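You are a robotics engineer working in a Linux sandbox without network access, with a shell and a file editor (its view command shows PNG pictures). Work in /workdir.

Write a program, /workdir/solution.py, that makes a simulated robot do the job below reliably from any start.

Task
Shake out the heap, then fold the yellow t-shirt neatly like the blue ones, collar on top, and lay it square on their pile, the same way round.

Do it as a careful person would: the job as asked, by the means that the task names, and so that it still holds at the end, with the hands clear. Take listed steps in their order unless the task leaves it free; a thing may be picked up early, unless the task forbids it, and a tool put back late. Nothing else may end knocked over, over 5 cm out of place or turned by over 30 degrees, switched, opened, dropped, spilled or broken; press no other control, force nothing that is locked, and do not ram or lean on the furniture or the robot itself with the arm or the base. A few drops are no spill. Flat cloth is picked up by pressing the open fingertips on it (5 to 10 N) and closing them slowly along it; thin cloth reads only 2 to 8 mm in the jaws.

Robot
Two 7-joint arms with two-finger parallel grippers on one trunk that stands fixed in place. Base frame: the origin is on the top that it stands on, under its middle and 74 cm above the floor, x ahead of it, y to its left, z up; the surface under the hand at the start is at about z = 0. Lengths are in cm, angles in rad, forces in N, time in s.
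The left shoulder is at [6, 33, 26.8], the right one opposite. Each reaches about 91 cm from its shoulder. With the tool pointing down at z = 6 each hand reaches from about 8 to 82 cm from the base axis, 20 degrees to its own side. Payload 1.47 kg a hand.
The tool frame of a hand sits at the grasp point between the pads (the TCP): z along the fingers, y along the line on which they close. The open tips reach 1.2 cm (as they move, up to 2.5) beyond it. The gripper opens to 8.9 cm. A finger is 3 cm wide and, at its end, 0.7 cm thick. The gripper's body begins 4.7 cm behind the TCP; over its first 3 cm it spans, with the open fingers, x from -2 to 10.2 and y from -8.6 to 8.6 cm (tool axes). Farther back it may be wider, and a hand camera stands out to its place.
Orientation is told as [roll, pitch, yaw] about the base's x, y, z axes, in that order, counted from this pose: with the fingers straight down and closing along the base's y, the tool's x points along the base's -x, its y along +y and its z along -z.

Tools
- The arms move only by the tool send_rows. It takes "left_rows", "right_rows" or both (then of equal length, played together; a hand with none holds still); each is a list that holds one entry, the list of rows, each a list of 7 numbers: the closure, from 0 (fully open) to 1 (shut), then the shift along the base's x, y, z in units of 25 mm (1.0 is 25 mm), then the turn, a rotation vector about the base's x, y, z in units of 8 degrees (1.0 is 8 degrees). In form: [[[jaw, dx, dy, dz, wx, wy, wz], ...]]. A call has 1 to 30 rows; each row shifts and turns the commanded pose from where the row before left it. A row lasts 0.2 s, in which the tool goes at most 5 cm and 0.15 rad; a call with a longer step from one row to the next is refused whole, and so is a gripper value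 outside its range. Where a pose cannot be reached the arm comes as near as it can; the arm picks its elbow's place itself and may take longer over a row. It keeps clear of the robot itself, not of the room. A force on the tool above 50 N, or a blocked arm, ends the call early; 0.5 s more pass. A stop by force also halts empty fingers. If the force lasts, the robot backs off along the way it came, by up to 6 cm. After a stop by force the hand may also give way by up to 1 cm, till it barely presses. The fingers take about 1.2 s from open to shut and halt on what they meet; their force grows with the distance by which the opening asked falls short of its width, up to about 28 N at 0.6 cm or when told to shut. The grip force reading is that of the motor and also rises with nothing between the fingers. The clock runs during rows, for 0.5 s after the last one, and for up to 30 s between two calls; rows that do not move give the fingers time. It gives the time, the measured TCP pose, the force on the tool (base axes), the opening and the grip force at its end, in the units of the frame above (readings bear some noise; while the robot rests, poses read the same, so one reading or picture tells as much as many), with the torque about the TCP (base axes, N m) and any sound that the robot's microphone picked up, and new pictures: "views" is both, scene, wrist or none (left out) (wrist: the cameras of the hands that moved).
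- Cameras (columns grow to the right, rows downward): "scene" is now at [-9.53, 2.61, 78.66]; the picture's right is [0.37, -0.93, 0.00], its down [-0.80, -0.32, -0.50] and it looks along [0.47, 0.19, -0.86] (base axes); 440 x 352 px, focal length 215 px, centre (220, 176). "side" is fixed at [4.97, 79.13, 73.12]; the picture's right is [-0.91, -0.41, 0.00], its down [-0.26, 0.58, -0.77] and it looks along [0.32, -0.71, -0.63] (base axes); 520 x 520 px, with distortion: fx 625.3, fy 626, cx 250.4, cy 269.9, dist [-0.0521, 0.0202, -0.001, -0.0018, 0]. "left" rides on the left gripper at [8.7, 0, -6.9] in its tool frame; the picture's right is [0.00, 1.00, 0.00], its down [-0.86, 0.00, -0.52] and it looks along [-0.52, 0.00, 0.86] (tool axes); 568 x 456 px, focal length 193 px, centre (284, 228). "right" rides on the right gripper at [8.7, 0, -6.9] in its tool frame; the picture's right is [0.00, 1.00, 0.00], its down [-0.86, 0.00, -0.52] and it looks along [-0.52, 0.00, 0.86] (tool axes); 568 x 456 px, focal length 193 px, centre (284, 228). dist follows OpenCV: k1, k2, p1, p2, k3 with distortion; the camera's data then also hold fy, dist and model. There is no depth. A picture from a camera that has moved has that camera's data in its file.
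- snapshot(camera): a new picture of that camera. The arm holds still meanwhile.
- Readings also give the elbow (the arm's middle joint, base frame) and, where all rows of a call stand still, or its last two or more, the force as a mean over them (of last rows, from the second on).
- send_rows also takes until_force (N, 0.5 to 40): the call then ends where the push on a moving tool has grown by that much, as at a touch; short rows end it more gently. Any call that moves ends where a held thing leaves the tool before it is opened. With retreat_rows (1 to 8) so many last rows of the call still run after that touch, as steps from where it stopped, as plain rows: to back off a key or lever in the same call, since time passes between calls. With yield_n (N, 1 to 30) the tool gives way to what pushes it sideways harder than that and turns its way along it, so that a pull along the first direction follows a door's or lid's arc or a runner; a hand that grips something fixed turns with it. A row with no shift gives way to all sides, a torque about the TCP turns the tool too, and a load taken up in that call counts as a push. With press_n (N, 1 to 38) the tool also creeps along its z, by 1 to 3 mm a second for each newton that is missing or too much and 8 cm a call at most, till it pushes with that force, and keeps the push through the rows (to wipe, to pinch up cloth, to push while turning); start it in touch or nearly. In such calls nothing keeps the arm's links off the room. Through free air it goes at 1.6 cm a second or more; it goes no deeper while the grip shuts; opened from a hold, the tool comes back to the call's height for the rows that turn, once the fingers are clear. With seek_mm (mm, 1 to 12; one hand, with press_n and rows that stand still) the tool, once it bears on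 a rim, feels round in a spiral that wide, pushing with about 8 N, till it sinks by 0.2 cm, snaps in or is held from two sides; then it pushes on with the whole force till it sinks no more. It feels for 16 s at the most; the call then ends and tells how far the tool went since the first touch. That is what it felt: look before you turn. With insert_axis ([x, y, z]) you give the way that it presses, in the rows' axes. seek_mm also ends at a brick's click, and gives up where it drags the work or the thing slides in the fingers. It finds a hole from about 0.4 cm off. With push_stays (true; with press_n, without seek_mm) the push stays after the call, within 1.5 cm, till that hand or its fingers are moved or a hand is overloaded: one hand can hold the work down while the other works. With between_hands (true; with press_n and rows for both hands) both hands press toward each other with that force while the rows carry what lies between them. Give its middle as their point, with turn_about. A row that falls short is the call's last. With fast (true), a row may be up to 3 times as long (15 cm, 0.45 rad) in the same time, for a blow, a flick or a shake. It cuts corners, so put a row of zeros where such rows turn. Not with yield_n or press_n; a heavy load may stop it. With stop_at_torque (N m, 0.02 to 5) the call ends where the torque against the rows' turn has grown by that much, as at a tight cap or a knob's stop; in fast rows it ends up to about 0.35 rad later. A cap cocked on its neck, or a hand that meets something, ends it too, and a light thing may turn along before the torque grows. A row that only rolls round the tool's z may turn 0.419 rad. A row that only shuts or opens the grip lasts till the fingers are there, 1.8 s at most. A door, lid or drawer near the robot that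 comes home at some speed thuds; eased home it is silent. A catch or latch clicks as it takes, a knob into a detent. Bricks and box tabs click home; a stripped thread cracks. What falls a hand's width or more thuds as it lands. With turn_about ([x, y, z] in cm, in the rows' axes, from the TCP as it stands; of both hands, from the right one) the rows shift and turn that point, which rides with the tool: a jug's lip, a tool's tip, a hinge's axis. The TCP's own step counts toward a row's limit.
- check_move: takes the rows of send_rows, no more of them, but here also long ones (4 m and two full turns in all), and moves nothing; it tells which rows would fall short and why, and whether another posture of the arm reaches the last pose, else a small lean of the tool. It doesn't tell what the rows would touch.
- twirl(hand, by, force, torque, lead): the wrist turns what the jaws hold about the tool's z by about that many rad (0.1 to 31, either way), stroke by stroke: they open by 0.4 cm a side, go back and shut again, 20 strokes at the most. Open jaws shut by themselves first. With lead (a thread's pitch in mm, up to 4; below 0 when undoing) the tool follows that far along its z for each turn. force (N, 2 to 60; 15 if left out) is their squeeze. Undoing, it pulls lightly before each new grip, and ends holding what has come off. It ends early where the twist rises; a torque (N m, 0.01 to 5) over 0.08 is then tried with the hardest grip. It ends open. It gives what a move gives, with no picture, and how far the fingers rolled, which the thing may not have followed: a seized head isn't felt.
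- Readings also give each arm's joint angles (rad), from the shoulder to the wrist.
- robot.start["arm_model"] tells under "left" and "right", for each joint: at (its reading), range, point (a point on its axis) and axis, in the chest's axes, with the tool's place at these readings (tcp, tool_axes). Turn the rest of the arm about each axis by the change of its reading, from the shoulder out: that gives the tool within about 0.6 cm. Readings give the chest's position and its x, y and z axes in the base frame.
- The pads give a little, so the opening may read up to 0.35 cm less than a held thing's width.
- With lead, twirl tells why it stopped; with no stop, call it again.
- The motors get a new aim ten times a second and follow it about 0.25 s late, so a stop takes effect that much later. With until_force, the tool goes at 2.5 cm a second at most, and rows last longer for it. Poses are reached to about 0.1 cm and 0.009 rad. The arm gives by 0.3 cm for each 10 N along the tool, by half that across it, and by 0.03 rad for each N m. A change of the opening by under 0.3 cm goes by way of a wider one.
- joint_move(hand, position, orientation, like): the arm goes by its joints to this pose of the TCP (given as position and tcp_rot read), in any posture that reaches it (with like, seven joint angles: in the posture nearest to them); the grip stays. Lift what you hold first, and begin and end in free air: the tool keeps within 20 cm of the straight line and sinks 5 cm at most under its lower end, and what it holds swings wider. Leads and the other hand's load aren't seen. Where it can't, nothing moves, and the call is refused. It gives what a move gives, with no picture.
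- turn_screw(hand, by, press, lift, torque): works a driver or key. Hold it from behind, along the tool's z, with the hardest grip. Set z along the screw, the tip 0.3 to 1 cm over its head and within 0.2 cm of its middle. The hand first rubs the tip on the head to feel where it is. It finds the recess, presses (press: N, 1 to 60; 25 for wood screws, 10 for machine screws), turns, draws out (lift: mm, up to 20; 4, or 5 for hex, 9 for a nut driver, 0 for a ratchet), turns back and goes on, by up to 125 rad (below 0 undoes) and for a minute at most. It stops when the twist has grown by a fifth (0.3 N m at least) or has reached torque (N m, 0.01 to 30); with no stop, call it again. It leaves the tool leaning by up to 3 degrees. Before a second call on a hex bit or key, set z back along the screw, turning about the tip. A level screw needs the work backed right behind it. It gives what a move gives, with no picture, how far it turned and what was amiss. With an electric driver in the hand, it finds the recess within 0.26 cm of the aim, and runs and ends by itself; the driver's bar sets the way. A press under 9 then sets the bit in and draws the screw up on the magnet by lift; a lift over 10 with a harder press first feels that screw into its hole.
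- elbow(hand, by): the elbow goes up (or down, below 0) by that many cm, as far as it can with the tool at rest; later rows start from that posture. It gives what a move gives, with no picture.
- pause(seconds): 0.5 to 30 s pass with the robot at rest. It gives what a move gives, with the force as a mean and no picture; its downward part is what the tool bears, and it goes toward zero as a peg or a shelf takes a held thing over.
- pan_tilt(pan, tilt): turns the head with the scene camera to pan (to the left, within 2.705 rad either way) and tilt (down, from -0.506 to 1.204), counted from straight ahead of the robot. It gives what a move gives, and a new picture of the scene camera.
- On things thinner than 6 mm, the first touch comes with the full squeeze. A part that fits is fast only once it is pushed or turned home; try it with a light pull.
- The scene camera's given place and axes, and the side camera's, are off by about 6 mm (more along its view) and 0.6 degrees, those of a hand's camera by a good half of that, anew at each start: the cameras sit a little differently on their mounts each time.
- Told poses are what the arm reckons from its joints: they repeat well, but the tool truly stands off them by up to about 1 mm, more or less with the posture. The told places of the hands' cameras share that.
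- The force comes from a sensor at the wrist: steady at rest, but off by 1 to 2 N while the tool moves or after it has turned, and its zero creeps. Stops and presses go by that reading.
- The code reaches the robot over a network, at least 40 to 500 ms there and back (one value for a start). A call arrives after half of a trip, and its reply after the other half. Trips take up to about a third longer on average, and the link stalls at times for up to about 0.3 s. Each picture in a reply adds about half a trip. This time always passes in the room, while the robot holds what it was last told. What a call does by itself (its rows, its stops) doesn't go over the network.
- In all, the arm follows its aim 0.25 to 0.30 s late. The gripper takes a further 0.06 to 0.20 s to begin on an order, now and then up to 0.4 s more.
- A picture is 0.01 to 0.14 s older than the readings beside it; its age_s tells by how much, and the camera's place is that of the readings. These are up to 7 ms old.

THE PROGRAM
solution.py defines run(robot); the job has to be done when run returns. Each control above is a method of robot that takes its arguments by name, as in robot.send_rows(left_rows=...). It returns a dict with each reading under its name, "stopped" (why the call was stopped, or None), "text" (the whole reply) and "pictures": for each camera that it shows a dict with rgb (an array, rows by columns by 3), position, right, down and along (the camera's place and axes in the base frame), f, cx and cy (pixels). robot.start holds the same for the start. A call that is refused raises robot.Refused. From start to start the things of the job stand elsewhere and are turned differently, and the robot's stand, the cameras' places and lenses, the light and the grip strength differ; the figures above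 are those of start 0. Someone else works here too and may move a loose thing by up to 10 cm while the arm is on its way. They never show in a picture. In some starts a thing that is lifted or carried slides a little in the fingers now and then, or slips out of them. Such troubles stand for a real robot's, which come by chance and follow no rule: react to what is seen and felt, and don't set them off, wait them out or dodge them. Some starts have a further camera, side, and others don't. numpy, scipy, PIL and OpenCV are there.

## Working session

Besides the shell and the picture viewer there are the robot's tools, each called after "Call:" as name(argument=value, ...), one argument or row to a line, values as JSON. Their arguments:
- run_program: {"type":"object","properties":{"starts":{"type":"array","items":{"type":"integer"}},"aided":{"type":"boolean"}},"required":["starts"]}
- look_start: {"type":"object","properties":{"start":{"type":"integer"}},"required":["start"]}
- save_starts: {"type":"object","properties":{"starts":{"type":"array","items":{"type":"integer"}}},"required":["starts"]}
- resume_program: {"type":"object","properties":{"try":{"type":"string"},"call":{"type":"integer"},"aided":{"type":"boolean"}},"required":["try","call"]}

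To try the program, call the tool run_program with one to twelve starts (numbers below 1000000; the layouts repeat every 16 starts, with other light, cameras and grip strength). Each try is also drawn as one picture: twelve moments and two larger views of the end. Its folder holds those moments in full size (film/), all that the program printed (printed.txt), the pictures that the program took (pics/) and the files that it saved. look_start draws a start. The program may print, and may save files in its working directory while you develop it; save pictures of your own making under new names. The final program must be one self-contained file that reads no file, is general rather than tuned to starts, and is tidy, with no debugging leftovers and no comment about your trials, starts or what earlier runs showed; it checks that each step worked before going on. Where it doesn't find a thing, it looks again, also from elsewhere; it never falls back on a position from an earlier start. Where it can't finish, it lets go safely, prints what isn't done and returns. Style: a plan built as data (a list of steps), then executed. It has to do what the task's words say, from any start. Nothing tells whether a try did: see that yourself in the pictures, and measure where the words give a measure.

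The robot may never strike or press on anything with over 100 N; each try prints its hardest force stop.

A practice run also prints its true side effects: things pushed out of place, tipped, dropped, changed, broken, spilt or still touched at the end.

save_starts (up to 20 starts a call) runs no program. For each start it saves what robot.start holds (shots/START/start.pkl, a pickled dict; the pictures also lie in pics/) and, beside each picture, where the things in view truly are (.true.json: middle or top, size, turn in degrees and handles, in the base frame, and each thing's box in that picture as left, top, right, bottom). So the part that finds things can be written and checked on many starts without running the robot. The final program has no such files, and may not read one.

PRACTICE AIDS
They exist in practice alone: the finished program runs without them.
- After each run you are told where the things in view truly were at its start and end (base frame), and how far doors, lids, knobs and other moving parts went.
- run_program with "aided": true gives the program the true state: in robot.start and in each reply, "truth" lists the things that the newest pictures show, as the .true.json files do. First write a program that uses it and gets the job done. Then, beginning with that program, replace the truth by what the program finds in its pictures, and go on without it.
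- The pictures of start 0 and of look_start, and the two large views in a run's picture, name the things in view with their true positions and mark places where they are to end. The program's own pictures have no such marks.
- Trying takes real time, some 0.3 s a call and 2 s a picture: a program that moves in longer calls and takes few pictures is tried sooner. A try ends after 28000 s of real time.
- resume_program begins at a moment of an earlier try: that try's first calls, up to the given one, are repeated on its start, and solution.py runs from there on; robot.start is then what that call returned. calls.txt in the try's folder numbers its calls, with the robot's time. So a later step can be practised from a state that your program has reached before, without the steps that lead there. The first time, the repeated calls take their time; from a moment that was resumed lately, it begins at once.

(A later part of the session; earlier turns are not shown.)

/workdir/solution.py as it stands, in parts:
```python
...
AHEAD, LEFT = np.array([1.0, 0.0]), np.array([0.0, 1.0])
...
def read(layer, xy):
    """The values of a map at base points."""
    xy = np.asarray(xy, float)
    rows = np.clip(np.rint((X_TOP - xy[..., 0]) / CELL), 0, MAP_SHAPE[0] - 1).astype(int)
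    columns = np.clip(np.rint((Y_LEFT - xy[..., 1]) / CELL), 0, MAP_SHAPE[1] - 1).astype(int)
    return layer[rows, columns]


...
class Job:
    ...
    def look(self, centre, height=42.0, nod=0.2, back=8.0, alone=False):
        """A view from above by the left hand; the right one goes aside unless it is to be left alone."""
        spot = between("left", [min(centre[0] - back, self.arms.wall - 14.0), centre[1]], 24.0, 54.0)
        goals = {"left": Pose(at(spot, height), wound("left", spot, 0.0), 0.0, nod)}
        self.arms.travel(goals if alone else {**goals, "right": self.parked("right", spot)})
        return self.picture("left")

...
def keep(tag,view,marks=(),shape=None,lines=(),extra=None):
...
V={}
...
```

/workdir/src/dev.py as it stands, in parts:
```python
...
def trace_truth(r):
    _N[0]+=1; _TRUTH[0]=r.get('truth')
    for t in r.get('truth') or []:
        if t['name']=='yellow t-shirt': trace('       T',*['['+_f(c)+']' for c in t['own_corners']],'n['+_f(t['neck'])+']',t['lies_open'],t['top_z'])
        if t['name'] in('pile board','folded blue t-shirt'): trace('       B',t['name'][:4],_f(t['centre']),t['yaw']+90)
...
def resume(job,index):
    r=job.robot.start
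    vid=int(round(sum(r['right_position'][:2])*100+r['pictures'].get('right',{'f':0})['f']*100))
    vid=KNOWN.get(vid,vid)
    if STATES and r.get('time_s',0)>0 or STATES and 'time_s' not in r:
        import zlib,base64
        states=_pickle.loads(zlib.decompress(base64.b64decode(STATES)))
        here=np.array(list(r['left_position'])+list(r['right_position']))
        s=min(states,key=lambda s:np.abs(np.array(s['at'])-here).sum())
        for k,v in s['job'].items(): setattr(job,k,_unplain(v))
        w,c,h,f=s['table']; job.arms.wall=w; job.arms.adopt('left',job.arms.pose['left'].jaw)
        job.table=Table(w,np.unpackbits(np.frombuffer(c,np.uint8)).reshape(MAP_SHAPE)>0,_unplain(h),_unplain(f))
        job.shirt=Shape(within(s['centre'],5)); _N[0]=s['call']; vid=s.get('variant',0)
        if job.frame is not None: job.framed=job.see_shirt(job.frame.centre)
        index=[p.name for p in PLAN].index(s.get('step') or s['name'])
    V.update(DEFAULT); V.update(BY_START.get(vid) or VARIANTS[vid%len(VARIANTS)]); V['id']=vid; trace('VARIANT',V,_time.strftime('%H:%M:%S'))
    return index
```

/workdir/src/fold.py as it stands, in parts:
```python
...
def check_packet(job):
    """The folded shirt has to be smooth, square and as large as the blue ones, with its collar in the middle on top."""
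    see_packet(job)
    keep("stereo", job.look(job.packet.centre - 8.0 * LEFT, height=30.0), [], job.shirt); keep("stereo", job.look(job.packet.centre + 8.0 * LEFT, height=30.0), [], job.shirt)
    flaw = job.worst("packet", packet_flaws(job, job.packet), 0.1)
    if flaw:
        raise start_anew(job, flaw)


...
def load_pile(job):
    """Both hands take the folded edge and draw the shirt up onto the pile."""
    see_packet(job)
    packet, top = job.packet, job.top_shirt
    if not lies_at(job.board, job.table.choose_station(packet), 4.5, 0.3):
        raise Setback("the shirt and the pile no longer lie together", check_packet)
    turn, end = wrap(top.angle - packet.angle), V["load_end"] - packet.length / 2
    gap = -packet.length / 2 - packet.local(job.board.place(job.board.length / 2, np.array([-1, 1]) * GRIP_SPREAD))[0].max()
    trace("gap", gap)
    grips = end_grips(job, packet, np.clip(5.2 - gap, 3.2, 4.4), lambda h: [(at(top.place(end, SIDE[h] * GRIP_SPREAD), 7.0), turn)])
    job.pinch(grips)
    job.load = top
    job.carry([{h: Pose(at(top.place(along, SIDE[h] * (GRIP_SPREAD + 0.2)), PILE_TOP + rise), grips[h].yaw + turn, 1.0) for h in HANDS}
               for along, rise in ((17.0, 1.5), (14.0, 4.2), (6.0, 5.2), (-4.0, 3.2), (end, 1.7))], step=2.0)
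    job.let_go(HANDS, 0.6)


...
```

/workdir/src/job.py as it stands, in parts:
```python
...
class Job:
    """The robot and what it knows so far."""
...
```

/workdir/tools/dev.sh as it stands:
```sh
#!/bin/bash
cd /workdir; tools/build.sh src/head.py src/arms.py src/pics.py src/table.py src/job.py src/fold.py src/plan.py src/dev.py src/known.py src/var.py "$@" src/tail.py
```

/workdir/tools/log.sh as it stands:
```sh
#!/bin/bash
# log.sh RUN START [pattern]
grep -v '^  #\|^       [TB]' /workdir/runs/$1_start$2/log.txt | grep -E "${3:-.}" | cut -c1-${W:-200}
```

```bash
cd /workdir && python3 /tmp/drag.py; cat tools/opens.py | head -30; python3 tools/opens.py 031 | cut -c1-260; python3 tools/opens.py 029 | cut -c1-260
```

```text
023/11  top [-0.2  0.1  0. ] low [ 0.  0. -1.] pre-off [-0.9  0.1] o 0.61 0.68  28.1x22.9
023/12  top [-0.2  0.1  0. ] low [0. 0. 0.] pre-off [-0.6  0.2] o 0.59 0.59  25.5x23.3
023/13  top [-0.2  0.   0. ] low [0. 0. 0.] pre-off [-0.9  0. ] o 0.52 0.71  28.7x27.4
023/7  top [-0.6  0.3  1. ] low [0.  0.1 0. ] pre-off [-1.  -0.4] o 0.96 0.75  26.5x24.3
026/13  top [-1.6  0.6 -4. ] pre-off [-1.   0.2] o 0.64 0.71  25.4x23.7
026/14  top [-0.3  0.   0. ] low [0. 0. 0.] pre-off [-1.2 -0.9] o 0.72 0.72  27.1x22.4
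026/3  top [-0.1  0.   0. ] low [0. 0. 0.] pre-off [-1.2 -0.8] o 0.69 0.75  25.6x23.1
026/4  top [0. 0. 0.] low [0. 0. 0.] pre-off [-0.9  0. ] o 0.84 0.77  25.2x22.3
026/6  top [-0.7  0.1  0. ] low [0. 0. 0.] pre-off [-0.9  0.3] o 0.86 0.66  26.4x23.3
026/7  top [-0.5  0.2 -1. ] pre-off [-0.9  0.4] o 0.73 0.75  26.0x24.3
026/9  top [-0.1  0.   0. ] low [0. 0. 0.] pre-off [-0.9  0.2] o 0.7 0.7  25.5x22.4
027/0  low [0. 0. 0.] pre-off [-0.9  0.1] o 0.72 0.67  27.4x23.3
027/10  top [-0.4  0.1  0. ] low [0. 0. 0.] pre-off [-0.9  0.2] o 0.72 0.86  27.2x23.0
027/14  top [0. 0. 0.] low [0. 0. 0.] pre-off [-0.9 -0.5] o 0.76 0.68  26.0x22.8
027/15  top [0.3 0.  0. ] low [0.6 0.1 1. ] pre-off [-0.9  0. ] o 0.82 0.7  27.1x22.7
027/9  top [-0.5  0.  -1. ] pre-off [-0.9 -0.3] o 0.8 0.7  25.8x22.5
029/20 gap 2.13 top [-0.1  0.   0. ] pre-off [-0.9 -0.3] o 0.75 0.81  26.0x22.8
029/21 gap 2.13 top [-0.4  0.  -1. ] pre-off [-0.9  0.4] o 0.76 0.69  26.6x22.6
029/22 gap 2.08 top [-1.4  0.4 -3. ] pre-off [-0.9 -0.4] o 0.75 0.83  29.0x22.8
029/23 gap 2.37 top [-1.6  0.5 -2. ] low [0. 0. 0.] pre-off [-0.9  0. ] o 0.8 0.77  29.6x23.1
029/24 gap 2.34 pre-off [-0.9  0. ] o 0.81 0.81  25.8x22.9
029/27 gap 2.05 top [0. 0. 0.] low [0. 0. 0.] pre-off [-0.9  0.5] o 0.76 0.76  26.2x23.2
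029/29 gap 2.45 top [0. 0. 0.] low [0. 0. 0.] pre-off [-1.   0.4] o 0.76 0.71  25.4x21.4
031/32 gap 2.22 top [-0.6  0.2  0. ] pre-off [-0.9  0.2] o 0.74 0.7  25.7x22.4
031/34 gap 2.20 top [-0.1  0.   0. ] pre-off [-0.9  0.4] o 0.76 0.76  26.1x22.6
031/35 gap 2.75 top [-3.1  0.6 -6. ] low [-0.1  0.   0. ] pre-off [-0.9 -0.4] o 0.77 0.68  30.5x22.8
031/36 gap 1.59 top [0. 0. 0.] low [0. 0. 0.] pre-off [-0.9 -0.2] o 0.75 0.75  25.9x22.7
031/39 gap 2.38 top [-0.3  0.1  0. ] low [0. 0. 0.] pre-off [-0.9  0.3] o 0.81 0.81  27.4x23.3
031/40 gap 1.92 top [-0.5  0.   0. ] low [0. 0. 0.] pre-off [-0.9 -0.1] o 0.72 0.8  26.4x22.7
031/41 gap 2.50 top [-1.2  0.1 -1. ] low [0. 0. 0.] pre-off [-0.9 -0.5] o 0.8 0.64  28.9x22.8
031/44 gap 1.92 top [0. 0. 0.] low [0. 0. 0.] pre-off [-1.   0.4] o 0.68 0.76  26.4x22.9
031/46 gap 2.06 top [-0.2  0.   0. ] low [0. 0. 0.] pre-off [-0.9 -0.3] o 0.72 0.76  25.8x22.8
import sys,re,glob,collections
res=collections.defaultdict(list)
for run in sys.argv[1:]:
  for d in sorted(glob.glob(f'/workdir/runs/{run}_start*'),key=lambda d:int(d.split('start')[1])):
    step=None;prev=[8,8]
    for l in open(d+'/log.txt',errors='ignore'):
        if l.startswith('STEP'): step=l[5:].split(' @')[0]
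        if l.startswith('  #'):
            op=list(map(float,re.findall(r' o(-?[\d.]+)',l)))
            if len(op)!=2: continue
            for i in(0,1):
                if prev[i]>3 and op[i]<2: res[step].append(f"{d.split('start')[1]}{'LR'[i]}:{op[i]}")
            prev=op
for k,v in res.items(): print(k,*v)
pick up the heap 32R:0.82 33R:0.8 33R:0.68 33R:0.77 34R:0.76 35R:0.65 35R:0.59 35R:0.48 36R:0.85 36R:0.88 36R:0.85 39R:0.85 40R:0.84 41R:0.71 41R:0.8 41R:0.64 42R:0.76 42R:0.73 42R:0.81 42R:0.28 44R:0.84 46R:0.76 47R:0.75 47R:0.33 47R:0.88 47R:0.72 47L:0.56
take its lowest corner 32L:0.7 33L:0.68 33L:0.41 33L:0.65 34L:0.68 35L:0.53 35L:0.65 36L:0.82 36L:0.41 39L:0.78 40L:0.8 41L:0.6 42L:0.67 42L:0.67 42L:0.56 44L:0.36 46L:0.79 47L:0.88 47L:0.6
lay it out by the sleeves 32L:0.31 32R:0.39 32L:0.27 32R:0.39 33L:0.27 33R:1.51 33L:0.24 33R:0.41 34L:0.24 34R:0.32 35L:0.24 35R:0.27 36L:0.24 36R:0.31 36L:0.37 36R:0.31 39L:0.18 39R:0.3 40L:0.2 40R:0.28 41L:0.24 41R:0.36 41L:0.36 41R:0.36 42L:0.2 42R:0.53 42L
lay it flat by the hem 32L:0.35 32R:0.35 32L:0.35 32R:0.51 33L:0.36 33R:0.27 34L:0.4 34R:0.32 35L:0.41 35R:0.24 36L:0.31 36R:0.44 39L:0.33 39R:0.33 40L:0.24 40R:0.24 41L:0.32 41R:0.36 41L:0.32 41R:0.41 42L:0.28 42R:0.56 44L:0.32 44R:0.36 44L:0.28 44R:0.24 46L:
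fold in the right side 32L:0.39 32R:0.35 33L:0.27 33R:0.32 34L:0.32 34R:0.36 35L:0.24 35R:0.41 36L:0.31 36R:0.31 39L:0.3 39R:0.41 40L:0.24 40R:0.4 41L:0.28 41R:0.24 42L:0.31 42R:0.36 44L:0.44 44R:0.36 46L:0.24 46R:0.36 47L:0.29 47R:0.2
fold in the left side 32L:0.23 32L:0.2 33L:0.36 33L:0.27 34L:0.36 34L:0.24 35L:0.36 35L:0.2 36L:0.41 36L:0.0 36L:0.24 39L:0.3 39L:0.3 40L:0.28 40L:0.16 41L:0.24 41L:0.24 42L:0.31 42L:0.0 42L:0.25 44L:0.24 44L:0.2 46L:0.36 46L:0.24
fold the collar end over 32L:0.23 32R:0.51 33L:0.36 33R:0.56 34L:0.4 34R:0.32 35L:0.65 35R:0.44 36L:0.2 36R:0.37 39L:0.41 39R:0.37 40L:0.32 40R:0.32 41L:0.36 41R:0.28 42L:0.25 42R:0.73 44L:0.28 44R:0.0 44R:0.36 46L:0.0 46R:0.29 46L:0.6
lay it on the pile 32L:0.9 32R:0.74 34L:0.84 34R:0.88 35L:0.8 35R:0.71 36L:0.75 36R:0.82 39L:0.85 39R:0.89 40L:0.76 40R:0.84 41L:0.84 41R:0.64 44L:0.68 44R:0.8 46L:0.76 46R:0.79
have the pile out of the way 35L:0.59 36R:0.71 41R:0.28
pick up the heap 16R:0.8 16L:0.75 16R:0.4 16L:0.35 17R:0.81 17R:0.73 17R:0.67 17R:0.76 17R:0.67 18R:0.84 18R:0.72 18R:0.72 18R:0.6 18R:0.72 18R:0.32 18R:0.64 19R:0.69 19R:0.53 19R:0.99 19R:0.81 19R:0.44 19R:0.6 19R:0.55 20R:0.75 21R:0.64 22R:0.81 22R:0.57 23R:
take its lowest corner 16L:0.35 16R:0.75 16L:0.35 16R:0.35 17L:0.76 17L:0.36 17L:0.31 18L:0.8 18L:0.68 18L:0.76 18L:0.72 18L:0.76 18L:0.6 19L:0.53 19L:0.69 19L:0.53 19R:0.64 20L:0.6 21L:0.48 22L:0.36 22L:0.68 22R:0.36 23L:0.83 24L:0.37 27L:0.61 27R:0.68 29L:0.
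lay it out by the sleeves 16L:0.28 16R:0.4 16L:0.4 16R:0.35 17L:0.25 17R:0.36 17L:0.2 17R:0.39 17L:0.2 17R:0.36 17L:0.0 17R:0.28 17L:0.36 17L:0.28 17R:0.39 18L:0.2 18R:0.48 19L:0.21 19R:0.28 19L:0.37 19R:0.32 19L:0.23 19R:1.47 19L:0.28 19R:0.16 19L:0.23 19R:0.
lay it flat by the hem 16L:0.33 16R:0.33 16L:0.33 16R:0.35 17L:0.31 17R:0.31 17L:0.36 17R:0.36 17L:0.64 17R:0.31 18L:0.32 18R:0.32 19L:0.48 19R:0.28 19L:0.32 19R:0.28 20L:0.36 20R:0.33 21L:0.53 21R:0.32 22L:0.31 22R:0.23 22L:0.36 22R:0.31 22L:0.6 22R:0.29 23L:
fold in the right side 16L:0.33 16R:0.4 17L:0.31 17R:0.25 17L:0.31 17R:0.36 18L:0.36 18R:0.4 19L:0.23 19R:0.23 20L:0.23 20R:0.33 21L:0.28 21R:0.21 22L:0.29 22R:0.36 22L:0.29 22R:0.31 23L:0.45 23R:0.32 24L:0.33 24R:0.3 27L:0.32 27R:0.36 29L:0.28 29R:0.32
fold in the left side 16L:0.25 16L:0.2 17L:0.2 17L:0.25 17L:0.31 18L:0.32 18L:0.32 20L:0.4 20L:0.2 21L:0.37 21L:0.23 22L:0.36 22L:0.23 22L:0.31 22L:0.23 23L:0.29 23L:0.0 23L:0.0 23L:0.19 24L:0.37 24L:0.0 24L:0.3 27L:0.25 27L:0.22 29L:0.43 29L:0.28
fold the collar end over 16L:0.25 16R:0.28 20L:0.4 20R:0.4 21L:0.44 21R:0.39 22L:0.23 22R:0.57 22L:0.29 22R:0.44 23L:0.32 23R:0.38 24L:0.55 24R:0.41 27L:0.43 27R:0.22 29L:0.41 29R:0.43
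lay it on the pile 20L:0.81 20R:0.85 21L:0.81 21R:0.69 22L:0.81 22R:0.88 23L:0.9 23R:0.8 24L:0.85 24R:0.85 27L:0.76 27R:0.79 29L:0.8 29R:0.71
```

```bash
cd /workdir && W=230 tools/log.sh 031 35 | sed -n '/STEP lay it on the pile/,/STEP put the pile/p' | head -50; ls runs/031_start35 | head -80 | tr '\n' ' '; ls runs/031_start35/film
```

```text
STEP lay it on the pile @132 r1714
packet <58.9 8.8 -0.0deg 23.2x21.5> 0.958
gap 2.75
hover left 0.0 0.0
STEP see that it lies square on the pile @142 r1902
loaded <29.2 8.9 -0.0deg 30.5x22.8> <30.6 8.6 0.0deg 23.8x21.8>
load <0.2 0.0 0.0deg 23.8x21.8>
JUDGE packet 0 {'something sticks out': 0.29, 't is too long or short': 0.29, ' is too wide or narrow': 0.2, 'ed shirt is not square': 0.49, 'r is not in the middle': 0.07, 'olded shirt is creased': 0.35, 'hirt lies off the pile':
STEP put the pile back @144 r1908
calls.txt film film.png log.txt pics printed.txt solution.py state007.pkl state016.pkl state018.pkl state019.pkl state027.pkl state036.pkl state051.pkl state065.pkl state068.pkl state080.pkl state103.pkl state112.pkl state118.pkl state132.pkl state142.pkl state144.pkl state158.pkl state162.pkl state176.pkl state183.pkl state191.pkl state193.pkl state196.pkl state204.pkl state206.pkl state207.pkl state215.pkl v001_pile.jpg v001_pile.pkl v002_survey.jpg v002_survey.pkl v003_heap.jpg v003_heap.pkl v004_line.jpg v004_line.pkl v005_diag.jpg v005_diag.pkl v006_sleeves.jpg v006_sleeves.pkl v007_open.jpg v007_open.pkl v008_flat.jpg v008_flat.pkl v009_side.jpg v009_side.pkl v010_side.jpg v010_side.pkl v011_side.jpg v011_side.pkl v012_side.jpg v012_side.pkl v013_side.jpg v013_side.pkl v014_strip.jpg v014_strip.pkl v015_packet.jpg v015_packet.pkl v016_stereo.jpg v016_stereo.pkl v017_stereo.jpg v017_stereo.pkl v018_pile.jpg v018_pile.pkl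 v019_pile.jpg v019_pile.pkl v020_pile.jpg v020_pile.pkl v021_packet.jpg v021_packet.pkl v022_load.jpg v022_load.pkl v023_load.jpg v023_load.pkl 00_0s.png
01_27s.png
02_58s.png
03_84s.png
04_115s.png
05_150s.png
06_192s.png
07_242s.png
08_302s.png
09_382s.png
10_485s.png
11_574s.png
```

```bash
cd /workdir && cat tools/states.py; cat tools/build.sh; cat tools/log.sh; grep -A14 'STEP lay it on the pile' runs/031_start35/log.txt | cut -c1-220; sed -n '125,146p' runs/031_start35/calls.txt | cut -c1-120; grep -h UNWIND runs/031_start*/log.txt | cut -c1-200 | head -12
```

```text
"""states.py RUN:START:CALL:VARIANT[:STEP] ... -> src/states.py (dev only)"""
import sys,pickle,zlib,base64
L=[]
for a in sys.argv[1:]:
    run,start,call,var,*step=a.split(':')
    s=pickle.load(open(f'/workdir/runs/{run}_start{start}/state{int(call):03d}.pkl','rb')); s['call']=int(call); s['variant']=int(var)
    if step: s['step']=step[0]
    L.append(s)
open('/workdir/src/states.py','w').write('STATES=%r\n'%base64.b64encode(zlib.compress(pickle.dumps(L))).decode())
#!/bin/bash
cd /workdir; cat "$@" > solution.py; python3 -m py_compile solution.py && date
#!/bin/bash
# log.sh RUN START [pattern]
grep -v '^  #\|^       [TB]' /workdir/runs/$1_start$2/log.txt | grep -E "${3:-.}" | cut -c1-${W:-200}
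STEP lay it on the pile @132 r1714
  #133 r1717 t342.6  L[50.4 8.7 44.6] F[-0.4 0.3 0.3] o8.87 j 0.3 0.0 0.6 ez56 R[32.0 -33.1 40.9] F[-0.4 0.0 0.1] o8.87 j -0.2 -0.7 0.6 ez53
       T [69.8 12.5 1.0] [70.1 3.9 1.1] [54.2 2.5 0.9] [53.8 12.6 0.6] n[68.3 8.2 0.9] 0.28 3.7
packet <58.9 8.8 -0.0deg 23.2x21.5> 0.958
gap 2.75
  #135 r1722 t347.0  L[48.6 16.4 15.7] F[-0.2 -0.1 0.4] o4.23 j 0.2 0.0 2.0 ez56 R[48.4 0.9 15.9] F[-0.4 0.1 0.1] o4.28 j -0.0 0.4 2.5 ez52
       T [69.8 12.5 1.0] [70.1 3.9 1.1] [54.2 2.5 0.9] [53.8 12.6 0.6] n[68.3 8.2 0.9] 0.28 3.7
       B fold 30.0 8.9 4.0 2.0
       B fold 30.9 9.3 1.9 -1.0
       B pile 30.5 9.1 0.5 0.0
hover left 0.0 0.0
  #137 r1727 t348.6  L[48.6 16.4 4.8] F[-0.1 -1.0 0.6] o4.23 j 0.2 0.3 2.0 ez54 R[48.4 0.9 5.1] F[-0.5 -0.2 0.3] o4.28 j 0.1 0.6 2.6 ez48
  #138 r1745 t350.2  L[49.1 16.4 2.9] F[2.8 0.4 10.3] o4.4 j 0.2 0.3 2.1 ez53 R[48.6 1.0 3.0] F[0.4 -1.1 7.2] o4.35 j 0.1 0.6 2.6 ez48
  #139 r1799 t353.1  L[50.7 16.3 3.3] F[-3.6 -0.7 12.6] o0.8 j 0.2 0.4 2.0 ez52 R[50.3 1.2 3.2] F[-2.7 0.7 9.1] o0.71 j 0.1 0.7 2.6 ez47
  #140 r1870 t358.0  L[21.2 16.6 9.2] F[0.9 -2.7 0.0] o0.77 j 0.6 -0.7 2.2 ez52 R[21.2 0.5 9.4] F[0.4 1.9 0.0] o0.68 j 0.1 -0.2 2.5 ez56
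125 313.9 s send_rows
126 314.1 s snapshot
127 319.5 s send_rows
128 324.6 s send_rows
129 331.4 s send_rows
130 336.3 s send_rows
131 339.6 s send_rows
132 339.8 s snapshot
133 342.6 s send_rows
134 342.8 s snapshot
135 347.0 s send_rows
136 347.2 s snapshot
137 348.6 s send_rows
138 350.2 s send_rows
139 353.1 s send_rows
140 358.0 s send_rows
141 359.3 s send_rows
142 360.4 s send_rows
143 364.3 s send_rows
144 364.5 s snapshot
145 365.9 s send_rows
146 366.1 s snapshot
UNWIND left [-1.64  0.26  0.24  1.07  0.06  1.72 -1.41] [ 0.05 -0.03 -0.01] 
UNWIND left [ 0.59 -0.85  0.01  2.13 -0.1   1.7   0.57] [ 0.01 -0.06  0.01] 
UNWIND left [ 0.98 -0.59  0.09  1.98 -0.12  1.65  1.04] [-0.    0.   -0.02] 
UNWIND left [-1.24 -0.55 -0.09  1.86  0.08  1.8  -1.3 ] [ 0.02 -0.02  0.07] 
UNWIND left [ 1.   -0.57  0.1   1.96 -0.13  1.66  1.06] [0.01 0.03 0.01] 
UNWIND left [-0.6  -0.5  -0.01  2.   -0.    1.64  0.09] [ 0.04 -0.02  0.02] 
UNWIND left [ 0.62 -0.91  0.03  2.28 -0.09  1.61  0.63] [ 0.02  0.02 -0.  ] 
UNWIND right [ 0.27 -0.65  0.02  2.1   0.01  1.69  0.98] [0.04 0.02 0.  ] 
UNWIND left [-0.77 -0.38  0.02  1.91  0.    1.61 -0.05] [0.04 0.02 0.01] 
UNWIND left [ 0.62 -0.91  0.03  2.27 -0.09  1.61  0.62] [ 0.06 -0.    0.07] 
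UNWIND left [ 0.68 -0.49  0.06  1.92 -0.1   1.56  0.73] [-0.05  0.01 -0.02] 
UNWIND left [-1.23 -0.13 -0.29  1.5   0.08  1.76 -1.5 ] [ 0.09  0.02 -0.  ] 
```

```bash
cd /workdir && cp -r src src_031 && python3 - <<'E'
import re
p='src/fold.py'; s=open(p).read()
s=s.replace("""for along, rise in ((17.0, 1.5), (14.0, 4.2), (6.0, 5.2), (-4.0, 3.2), (end, 1.7))], step=2.0)""","""for along, rise in (*V["load_path"], (end, 1.7))], step=2.0)""")
s=s.replace("""    keep("stereo", job.look(job.packet.centre - 8.0 * LEFT, height=30.0), [], job.shirt); keep("stereo", job.look(job.packet.centre + 8.0 * LEFT, height=30.0), [], job.shirt)\n""","")
open(p,'w').write(s)
E
cat > src/var.py <<'E'
DEFAULT={'sleeve_end':26.0,'sleeve_bite':2.2,'sleeve_drop':10.0,'hem_bite':2.4,'hem_z':0.65,'hem_way':0.3,'end_bite':3.1,'over':1.7,'load_end':2.4,'arc':(0.27,0.38,0.24),'unwind':1.9,
 'load_path':((18.5,1.5),(15.0,6.2),(10.0,11.0),(4.0,12.0),(-2.0,9.0),(-7.0,4.5)),'stop':'put the pile back'}
BY_START={}
E
python3 tools/states.py 031:35:132:0 && tools/dev.sh src/states.py && grep -c STATES solution.py
```

```text
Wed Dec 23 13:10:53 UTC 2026
4
```

Call:
resume_program(
  try="031_start35",
  call=132,
  aided=true,
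)

```text
start 35: the program ran to its end; ended at 341 s after 1 calls; force stops 0; side effects: wt board was pushed out of place; picture: runs/032_start35/film.png
truly, at the start (base frame, cm): yellow t-shirt middle [33.4, 0.5, 3.5], its own corners (two of the hem, then the upper outer ends) [[30.0, 4.1, 0.1], [34.3, 0.9, 0.1], [32.9, -11.2, 0.1], [30.4, -3.1, 0.1]], the middle of its top edge [31.9, -3.0, 5.8], 16% lying open; blue link lead middle [34.8, -25.0, 0.2]; white link lead middle [24.8, -27.5, 0.3]; blue barrel plug middle [32.6, -34.3, 0.6], turned 0.0 degrees; red link lead middle [44.8, -27.0, 0.3]; blue barrel plug middle [37.0, -34.3, 0.6], turned 180.0 degrees; white barrel plug middle [27.0, -34.3, 0.6], turned -175.0 degrees; red barrel plug middle [42.6, -34.3, 0.6], turned -3.0 degrees; white barrel plug middle [22.6, -34.3, 0.6], turned -4.0 degrees; red barrel plug middle [47.0, -34.3, 0.6], turned -176.0 degrees
truly, at the end (base frame, cm): yellow t-shirt middle [57.7, 8.9, 1.3], its own corners (two of the hem, then the upper outer ends) [[69.8, 12.5, 1.0], [70.1, 3.9, 1.1], [54.2, 2.5, 0.9], [53.8, 12.6, 0.6]], the middle of its top edge [68.3, 8.2, 0.9], 28% lying open; blue barrel plug middle [32.6, -34.3, 0.6], turned 0.0 degrees; white barrel plug middle [27.0, -34.3, 0.6], turned -175.0 degrees; blue barrel plug middle [37.0, -34.3, 0.6], turned 180.0 degrees; folded blue t-shirt middle [30.0, 8.9, 4.0], turned -88.0 degrees; blue link lead middle [34.8, -25.0, 0.2]; white barrel plug middle [22.6, -34.3, 0.6], turned -4.0 degrees; white link lead middle [24.8, -27.5, 0.3]; red barrel plug middle [42.6, -34.3, 0.6], turned -3.0 degrees; red link lead middle [44.8, -27.0, 0.3]; red barrel plug middle [47.0, -34.3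, 0.6], turned -176.0 degrees; folded blue t-shirt middle [30.9, 9.3, 1.9], turned -91.0 degrees; pile board middle [30.5, 9.1, 0.5], turned -90.0 degrees
```

```bash
cd /workdir; cat runs/032_start35/log.txt | cut -c1-600; cat runs/032_start35/printed.txt
```

```text
  #133 r829 t341.0  L[36.3 9.5 44.5] F[-0.7 0.4 0.8] o8.87 j 0.3 -0.4 0.6 ez56 R[32.0 -32.4 40.5] F[-0.4 -0.2 -0.1] o8.87 j -0.2 -0.7 0.6 ez53
FAIL KeyError('unwind') ms.travel(goals if alone else {**goals, "right": self.parked("right", spot)})
    ~~~~~~~~~~~~~~~~^^^^^^^^^^^^^^^^^^^^^^^^^^^^^^^^^^^^^^^^^^^^^^^^^^^^^^^^^^^^^^^^^^^^
  File "solution.py", line 246, in travel
    self.unwind(hand)
    ~~~~~~~~~~~^^^^^^
  File "solution.py", line 266, in unwind
    backward = abs(self.reply[hand + "_joint angles"][0] + SIDE[hand] * ahead) > V["unwind"]
                                                                                 ~^^^^^^^^^^
KeyError: 'unwind'
```

```bash
cd /workdir && python3 - <<'E'
p='src/dev.py'; s=open(p).read()
s=s.replace("    r=job.robot.start\n","    r=job.robot.start; V.update(DEFAULT)\n")
s=s.replace("if job.frame is not None: job.framed","if job.frame is not None and s['name'].startswith('fold'): job.framed")
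open(p,'w').write(s)
E
tools/dev.sh src/states.py
```

```text
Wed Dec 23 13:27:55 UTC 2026
```

Call:
resume_program(
  try="031_start35",
  call=132,
  aided=true,
)

```text
start 35: the program ran to its end; ended at 366 s after 12 calls; force stops 0; side effects: wt board was pushed out of place; picture: runs/033_start35/film.png
truly, at the start (base frame, cm): yellow t-shirt middle [33.4, 0.5, 3.5], its own corners (two of the hem, then the upper outer ends) [[30.0, 4.1, 0.1], [34.3, 0.9, 0.1], [32.9, -11.2, 0.1], [30.4, -3.1, 0.1]], the middle of its top edge [31.9, -3.0, 5.8], 16% lying open; blue link lead middle [34.8, -25.0, 0.2]; white link lead middle [24.8, -27.5, 0.3]; blue barrel plug middle [32.6, -34.3, 0.6], turned 0.0 degrees; red link lead middle [44.8, -27.0, 0.3]; blue barrel plug middle [37.0, -34.3, 0.6], turned 180.0 degrees; white barrel plug middle [27.0, -34.3, 0.6], turned -175.0 degrees; red barrel plug middle [42.6, -34.3, 0.6], turned -3.0 degrees; white barrel plug middle [22.6, -34.3, 0.6], turned -4.0 degrees; red barrel plug middle [47.0, -34.3, 0.6], turned -176.0 degrees
truly, at the end (base frame, cm): yellow t-shirt middle [29.3, 8.8, 6.1], its own corners (two of the hem, then the upper outer ends) [[41.4, 13.2, 4.5], [42.2, 4.3, 3.9], [26.5, 2.1, 5.9], [25.6, 12.4, 5.6]], the middle of its top edge [40.0, 8.7, 5.0], 28% lying open; blue barrel plug middle [32.6, -34.3, 0.6], turned 0.0 degrees; white barrel plug middle [27.0, -34.3, 0.6], turned -175.0 degrees; blue barrel plug middle [37.0, -34.3, 0.6], turned 180.0 degrees; white barrel plug middle [22.6, -34.3, 0.6], turned -4.0 degrees; blue link lead middle [34.8, -25.0, 0.2]; white link lead middle [24.8, -27.5, 0.3]; red barrel plug middle [42.6, -34.3, 0.6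], turned -3.0 degrees; folded blue t-shirt middle [27.1, 9.4, 4.0], turned -92.0 degrees; red link lead middle [44.8, -27.0, 0.3]; red barrel plug middle [47.0, -34.3, 0.6], turned -176.0 degrees; folded blue t-shirt middle [30.9, 9.3, 1.9], turned -91.0 degrees
```

```bash
cd /workdir; cat $(ls -d runs/03* | tail -1)/log.txt | cut -c1-330
```

```text
VARIANT {'sleeve_end': 26.0, 'sleeve_bite': 2.2, 'sleeve_drop': 10.0, 'hem_bite': 2.4, 'hem_z': 0.65, 'hem_way': 0.3, 'end_bite': 3.1, 'over': 1.7, 'load_end': 2.4, 'arc': (0.27, 0.38, 0.24), 'unwind': 1.9, 'load_path': ((18.5, 1.5), (15.0, 6.2), (10.0, 11.0), (4.0, 12.0), (-2.0, 9.0), (-7.0, 4.5)), 'stop': 'put the pile back', 
STEP lay it on the pile @132 r0
  #133 r2 t342.6  L[50.4 8.9 44.5] F[-0.2 0.3 0.4] o8.87 j 0.3 0.0 0.6 ez56 R[32.0 -33.1 40.5] F[-0.4 0.0 0.2] o8.87 j -0.2 -0.7 0.6 ez53
       T [69.8 12.5 1.0] [70.1 3.9 1.1] [54.2 2.5 0.9] [53.8 12.6 0.6] n[68.3 8.2 0.9] 0.28 3.7
packet <58.9 8.9 -0.0deg 23.2x21.8> 0.946
gap 2.75
  #135 r5 t346.9  L[48.6 16.9 15.6] F[-0.1 0.0 0.4] o4.23 j 0.2 0.0 1.9 ez56 R[48.3 1.0 15.5] F[-0.5 0.0 0.4] o4.28 j -0.0 0.4 2.5 ez52
       T [69.8 12.5 1.0] [70.1 3.9 1.1] [54.2 2.5 0.9] [53.8 12.6 0.6] n[68.3 8.2 0.9] 0.28 3.7
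       B fold 30.0 8.9 4.0 2.0
       B fold 30.9 9.3 1.9 -1.0
       B pile 30.5 9.1 0.5 0.0
hover left 0.0 0.0
  #137 r11 t349.4  L[48.6 16.9 4.8] F[0.1 -0.7 0.6] o4.23 j 0.2 0.3 1.9 ez54 R[48.3 1.1 4.7] F[-0.3 -0.2 0.1] o4.28 j 0.1 0.6 2.6 ez48
  #138 r19 t350.9  L[49.1 16.9 2.9] F[3.3 0.1 10.5] o4.4 j 0.2 0.3 2.0 ez53 R[48.8 1.1 2.8] F[2.2 -1.1 10.1] o4.44 j 0.1 0.6 2.6 ez48
  #139 r39 t353.8  L[50.7 16.8 3.3] F[-3.3 -0.2 13.5] o0.88 j 0.2 0.3 1.9 ez53 R[50.2 1.3 3.2] F[-2.9 1.2 10.0] o0.77 j 0.1 0.7 2.6 ez47
  #140 r72 t359.5  L[21.2 16.9 9.2] F[1.0 -1.7 1.8] o0.8 j 0.5 -0.8 2.1 ez51 R[21.1 0.6 9.1] F[0.0 1.8 0.5] o0.71 j 0.0 -0.2 2.5 ez56
  #141 r80 t361.1  L[21.2 16.9 9.1] F[-0.4 0.1 0.2] o3.6 j 0.5 -0.7 2.1 ez52 R[21.1 0.6 9.1] F[-0.4 -0.2 0.3] o3.52 j 0.0 -0.2 2.5 ez56
  #142 r86 t362.2  L[21.1 16.9 18.1] F[0.2 -0.6 0.5] o3.6 j 0.5 -1.0 2.1 ez48 R[21.2 0.5 18.1] F[-0.1 0.0 0.4] o3.52 j 0.2 -0.5 2.4 ez54
STEP see that it lies square on the pile @142 r86
  #143 r88 t365.4  L[30.2 8.8 46.5] F[-0.3 0.7 0.1] o8.87 j 0.8 -0.4 0.8 ez56 R[32.0 -33.2 40.6] F[-0.5 -0.1 -0.1] o8.87 j 0.3 -0.7 0.8 ez53
       T [41.4 13.2 4.5] [42.2 4.3 3.9] [26.5 2.1 5.9] [25.6 12.4 5.6] n[40.0 8.7 5.0] 0.28 8.4
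       B fold 27.1 9.4 4.0 -2.0
       B fold 30.9 9.3 1.9 -1.0
loaded <29.2 8.8 -0.0deg 30.5x23.0> <30.6 8.6 1.2deg 23.5x21.8>
load <0.2 -0.1 1.2deg 23.5x21.8>
JUDGE packet 0 {'something sticks out': 0.31, 't is too long or short': 0.39, ' is too wide or narrow': 0.24, 'ed shirt is not square': 0.48, 'r is not in the middle': 0.09, 'olded shirt is creased': 0.36, 'hirt lies off the pile': 0.59, 'the shirt lies askew': 0.16}
FAIL TimeoutError('dev stop') Traceback (most recent call last):
  File "solution.py", line 1654, in run
    try: _run(robot)
         ~~~~^^^^^^^
  File "solution.py", line 1546, in run
    checkpoint(job, index, step.name)
    ~~~~~~~~~~^^^^^^^^^^^^^^^^^^^^^^^
  File "solution.py", line 1611, in checkpoint
    if name==V.get('stop'): raise TimeoutError('dev stop')
                            ^^^^^^^^^^^^^^^^^^^^^^^^^^^^^^
TimeoutError: dev stop
```

```bash
cd /workdir && cat > /tmp/split.py <<'E'
_carry=Job.carry
def _split(job,path,**o):
    for i,point in enumerate(path):
        _carry(job,[point],**o)
        for cam in ('scene','side'):
            if cam in job.robot.start['pictures'] or cam=='scene':
                try: r=job.robot.snapshot(camera=cam)
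                except Exception as e: continue
                if cam=='scene': trace_truth(r)
    return True
Job.carry=_split
E
tools/dev.sh src/states.py /tmp/split.py; ls runs/031_start35/pics | head -5
```

```text
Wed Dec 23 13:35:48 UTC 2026
000_left.json
000_left.png
000_right.json
000_right.png
000_scene.json
```

Call:
resume_program(
  try="031_start35",
  call=132,
  aided=true,
)

```text
start 35: the program ran to its end; ended at 372 s after 25 calls; force stops 0; side effects: wt board was pushed out of place; picture: runs/034_start35/film.png
truly, at the start (base frame, cm): yellow t-shirt middle [33.4, 0.5, 3.5], its own corners (two of the hem, then the upper outer ends) [[30.0, 4.1, 0.1], [34.3, 0.9, 0.1], [32.9, -11.2, 0.1], [30.4, -3.1, 0.1]], the middle of its top edge [31.9, -3.0, 5.8], 16% lying open; blue link lead middle [34.8, -25.0, 0.2]; white link lead middle [24.8, -27.5, 0.3]; blue barrel plug middle [32.6, -34.3, 0.6], turned 0.0 degrees; red link lead middle [44.8, -27.0, 0.3]; blue barrel plug middle [37.0, -34.3, 0.6], turned 180.0 degrees; white barrel plug middle [27.0, -34.3, 0.6], turned -175.0 degrees; red barrel plug middle [42.6, -34.3, 0.6], turned -3.0 degrees; white barrel plug middle [22.6, -34.3, 0.6], turned -4.0 degrees; red barrel plug middle [47.0, -34.3, 0.6], turned -176.0 degrees
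truly, at the end (base frame, cm): yellow t-shirt middle [29.1, 8.9, 6.2], its own corners (two of the hem, then the upper outer ends) [[41.4, 13.1, 5.9], [42.1, 4.6, 5.9], [26.1, 2.4, 5.9], [25.4, 12.5, 5.6]], the middle of its top edge [40.1, 8.5, 5.7], 29% lying open; blue barrel plug middle [32.6, -34.3, 0.6], turned 0.0 degrees; blue barrel plug middle [37.0, -34.3, 0.6], turned 180.0 degrees; white barrel plug middle [27.0, -34.3, 0.6], turned -175.0 degrees; white barrel plug middle [22.6, -34.3, 0.6], turned -4.0 degrees; blue link lead middle [34.8, -25.0, 0.2]; white link lead middle [24.8, -27.5, 0.3]; red barrel plug middle [42.6, -34.3, 0.6], turned -3.0 degrees; folded blue t-shirt middle [29.8, 8.9, 4.0], turned -89.0 degrees; red barrel plug middle [47.0, -34.3, 0.6], turned -176.0 degrees; red link lead middle [44.8, -27.0, 0.3]; folded blue t-shirt middle [30.9, 9.3, 1.9], turned -91.0 degrees
```

```bash
cd /workdir && d=$(ls -d runs/03* | tail -1); cat $d/log.txt | cut -c1-170 | sed -n '12,70p'; ls $d/pics | grep png | tr '\n' ' '
```

```text
hover left 0.0 0.0
  #137 r12 t347.9  L[48.5 17.0 4.8] F[0.0 -0.3 0.5] o4.23 j 0.2 0.3 1.9 ez54 R[48.2 1.0 4.7] F[-0.4 -0.2 0.1] o4.28 j 0.1 0.6 2.6 ez48
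  #138 r24 t350.0  L[49.0 16.9 2.8] F[2.9 -0.4 9.6] o4.4 j 0.2 0.3 2.0 ez53 R[48.7 1.2 3.0] F[0.6 -1.5 11.5] o3.72 j 0.1 0.7 2.7 ez48
  #139 r47 t352.9  L[50.7 16.8 3.3] F[-3.2 -0.7 13.7] o0.88 j 0.2 0.3 1.9 ez53 R[50.3 1.3 3.2] F[-3.2 0.4 10.3] o0.77 j 0.1 0.7 2.6 ez47
  #140 r58 t354.4  L[48.8 16.8 8.9] F[0.3 -2.4 0.0] o0.77 j 0.2 0.2 1.9 ez55 R[48.8 0.5 8.8] F[-0.3 2.0 0.2] o0.77 j 0.0 0.5 2.6 ez50
       T [67.0 13.0 1.0] [67.7 4.5 1.1] [51.9 2.3 2.4] [51.1 12.6 2.3] n[65.5 8.5 0.6] 0.23 8.7
       B fold 30.9 9.3 1.9 -1.0
       B fold 30.0 8.9 4.0 2.0
       B pile 30.5 9.1 0.5 0.0
  #142 r71 t356.2  L[45.3 16.9 13.6] F[0.1 -2.2 0.0] o0.77 j 0.2 -0.0 1.9 ez56 R[45.4 0.6 13.6] F[0.2 1.8 0.4] o0.77 j -0.1 0.4 2.5 ez53
       T [60.1 12.6 1.0] [60.7 4.3 1.1] [46.8 2.3 5.9] [46.1 12.6 6.0] n[58.4 8.2 0.6] 0.2 13.4
       B fold 30.0 8.9 4.0 2.0
       B fold 30.9 9.3 1.9 -1.0
       B pile 30.5 9.1 0.5 0.0
  #144 r86 t358.0  L[40.2 16.9 18.4] F[0.3 -3.2 -0.6] o0.77 j 0.2 -0.3 1.9 ez56 R[40.4 0.5 18.3] F[-0.2 2.6 -0.3] o0.77 j -0.1 0.1 2.5 ez55
       T [50.3 12.5 1.1] [50.9 4.4 1.1] [41.1 2.3 10.4] [40.3 12.5 10.6] n[48.5 8.2 0.6] 0.15 18.2
       B fold 30.0 8.9 4.0 2.0
       B fold 30.9 9.3 1.9 -1.0
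       B pile 30.5 9.1 0.5 0.0
  #146 r101 t359.8  L[34.3 16.8 19.4] F[0.6 -2.3 0.0] o0.77 j 0.3 -0.5 1.9 ez55 R[34.4 0.6 19.3] F[-0.2 1.9 -0.1] o0.77 j -0.1 -0.1 2.4 ez56
       T [47.0 12.8 1.0] [47.6 4.4 1.0] [36.4 2.3 11.7] [35.6 12.5 11.7] n[45.3 8.3 1.3] 0.17 19.2
       B fold 30.0 8.9 4.0 2.0
       B fold 30.9 9.3 1.9 -1.0
       B pile 30.5 9.1 0.5 0.0
  #148 r115 t361.6  L[28.4 16.9 16.4] F[0.1 -2.8 -0.5] o0.77 j 0.4 -0.6 2.0 ez53 R[28.5 0.5 16.4] F[-0.2 2.8 0.1] o0.77 j -0.1 -0.3 2.4 ez56
       T [44.9 13.2 2.3] [45.4 4.6 1.7] [31.8 2.3 9.6] [30.9 12.5 9.4] n[43.9 8.4 3.4] 0.22 16.2
       B fold 29.8 8.9 4.0 1.0
       B fold 30.9 9.3 1.9 -1.0
       B pile 30.5 9.1 0.5 0.0
  #150 r131 t363.4  L[23.4 16.9 11.9] F[0.4 -2.7 -0.2] o0.77 j 0.5 -0.8 2.1 ez52 R[23.5 0.6 11.9] F[0.0 2.2 0.3] o0.77 j 0.0 -0.3 2.4 ez56
       T [42.8 13.1 5.4] [43.4 4.6 5.0] [27.5 2.3 6.3] [26.7 12.6 6.1] n[41.5 8.6 5.7] 0.25 11.7
       B fold 29.8 8.9 4.0 1.0
       B fold 30.9 9.3 1.9 -1.0
       B pile 30.5 9.1 0.5 0.0
  #152 r144 t364.8  L[21.2 16.8 9.3] F[1.0 -2.3 1.6] o0.77 j 0.5 -0.8 2.1 ez52 R[21.1 0.6 9.1] F[0.4 2.2 0.7] o0.77 j 0.0 -0.2 2.5 ez56
       T [41.4 13.1 5.9] [42.1 4.6 5.9] [26.0 2.4 5.8] [25.3 12.5 5.5] n[40.0 8.5 5.6] 0.26 9.0
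       B fold 29.8 8.9 4.0 1.0
       B fold 30.9 9.3 1.9 -1.0
       B pile 30.5 9.1 0.5 0.0
  #154 r158 t366.5  L[21.1 16.9 9.2] F[0.2 -0.3 0.6] o3.55 j 0.5 -0.8 2.1 ez52 R[21.1 0.5 9.1] F[-0.5 0.1 0.2] o3.55 j 0.0 -0.2 2.5 ez56
  #155 r165 t368.4  L[21.2 16.8 18.1] F[0.0 -0.1 0.2] o3.55 j 0.5 -1.0 2.1 ez48 R[21.2 0.5 18.1] F[-0.2 0.0 0.0] o3.55 j 0.2 -0.5 2.4 ez54
STEP see that it lies square on the pile @155 r165
  #156 r168 t371.5  L[30.2 8.7 46.6] F[-0.5 0.5 0.1] o8.87 j 0.8 -0.4 0.8 ez56 R[32.0 -33.2 40.6] F[-0.4 -0.4 -0.1] o8.87 j 0.3 -0.7 0.8 ez53
       T [41.4 13.1 5.9] [42.1 4.6 5.9] [26.1 2.4 5.9] [25.4 12.5 5.6] n[40.1 8.5 5.7] 0.29 8.7
       B fold 29.8 8.9 4.0 1.0
       B fold 30.9 9.3 1.9 -1.0
loaded <31.4 9.0 -0.0deg 26.2x22.5> <30.4 8.8 2.1deg 24.1x21.6>
load <0.0 0.2 2.1deg 24.1x21.6>
JUDGE packet 0 {'something sticks out': 0.21, 't is too long or short': 0.14, ' is too wide or narrow': 0.13, 'ed shirt is not square': 0.36, 'r is not in the middle': 0.
FAIL TimeoutError('dev stop') Traceback (most recent call last):
  File "solution.py", line 1665, in run
    try: _run(robot)
         ~~~~^^^^^^^
  File "solution.py", line 1546, in run
    checkpoint(job, index, step.name)
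    ~~~~~~~~~~^^^^^^^^^^^^^^^^^^^^^^^
  File "solution.py", line 1611, in checkpoint
    if name==V.get('stop'): raise TimeoutError('dev stop')
                            ^^^^^^^^^^^^^^^^^^^^^^^^^^^^^^
168_left.png 170_left.png 172_left.png 177_scene.png 179_scene.png 181_scene.png 183_scene.png 185_scene.png 187_scene.png 189_scene.png 193_left.png 
```

```bash
cd /workdir && python3 - <<'E'
from PIL import Image
import glob
fs=sorted(glob.glob('runs/034_start35/pics/1[78]*_scene.png'))
ims=[Image.open(f) for f in fs]
print(ims[0].size,len(ims))
W,H=ims[0].size
sheet=Image.new('RGB',(W*4,H*2))
for i,im in enumerate(ims[:8]): sheet.paste(im,((i%4)*W,(i//4)*H))
sheet.save('view/a.png')
E
ls runs/033_start35/film; cat runs/033_start35/calls.txt | tail -14
```

```text
(440, 352) 7
00_340s.png
01_340s.png
02_340s.png
03_360s.png
04_360s.png
05_360s.png
06_360s.png
07_360s.png
08_360s.png
09_366s.png
10_366s.png
11_366s.png
131 339.6 s send_rows
132 339.8 s snapshot
133 342.6 s send_rows
134 342.8 s snapshot
135 346.9 s send_rows
136 347.1 s snapshot
137 349.4 s send_rows
138 350.9 s send_rows
139 353.8 s send_rows
140 359.5 s send_rows
141 361.1 s send_rows
142 362.2 s send_rows
143 365.4 s send_rows
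144 365.6 s snapshot
```

View /workdir/view/a.png

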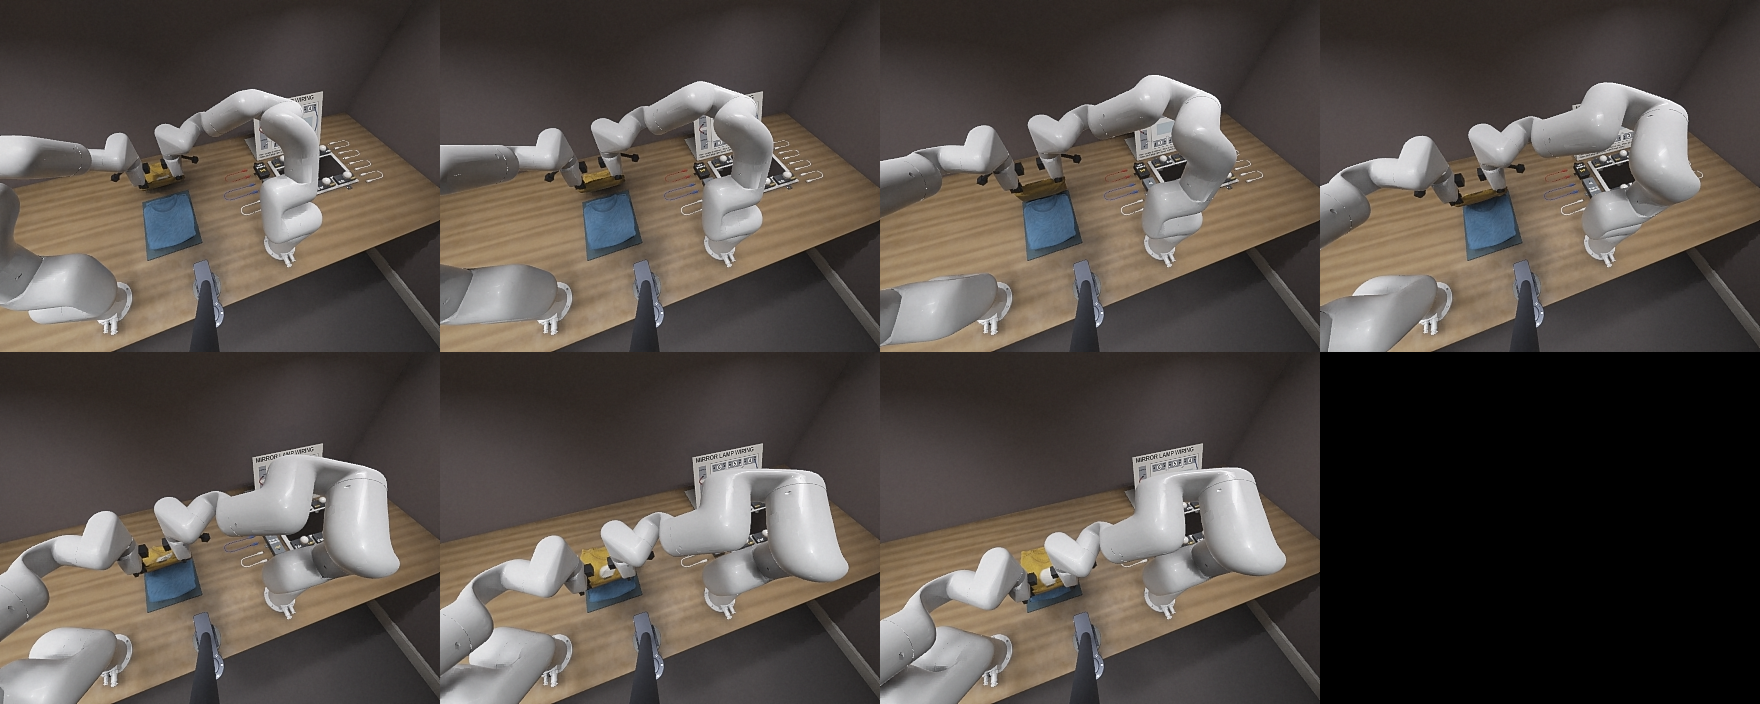

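```bash
cd /workdir && sed -i 's/(end, 1.7))\], step=2.0)/(end, 1.7))], step=V["load_step"])/' src/fold.py && cat > /tmp/mk.sh <<'E'
#!/bin/bash
# mk.sh "python dict"
cd /workdir; echo "DEFAULT.update($1)" > /tmp/upd.py; tools/dev.sh src/states.py /tmp/upd.py
E
chmod +x /tmp/mk.sh; cat > /tmp/last.sh <<'E'
#!/bin/bash
cd /workdir; d=$(ls -d runs/0[3-9]* | tail -1); echo $d; grep -A6 'STEP see that it lies sq' $d/log.txt | grep -v '^  #' | cut -c1-150; grep -E 'JUDGE|SETBACK' $d/log.txt | sed 's/[a-z ]*'"'"': / /g' | cut -c1-150
E
chmod +x /tmp/last.sh; /tmp/mk.sh "load_step=1.0"
```

```text
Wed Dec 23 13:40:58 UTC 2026
```

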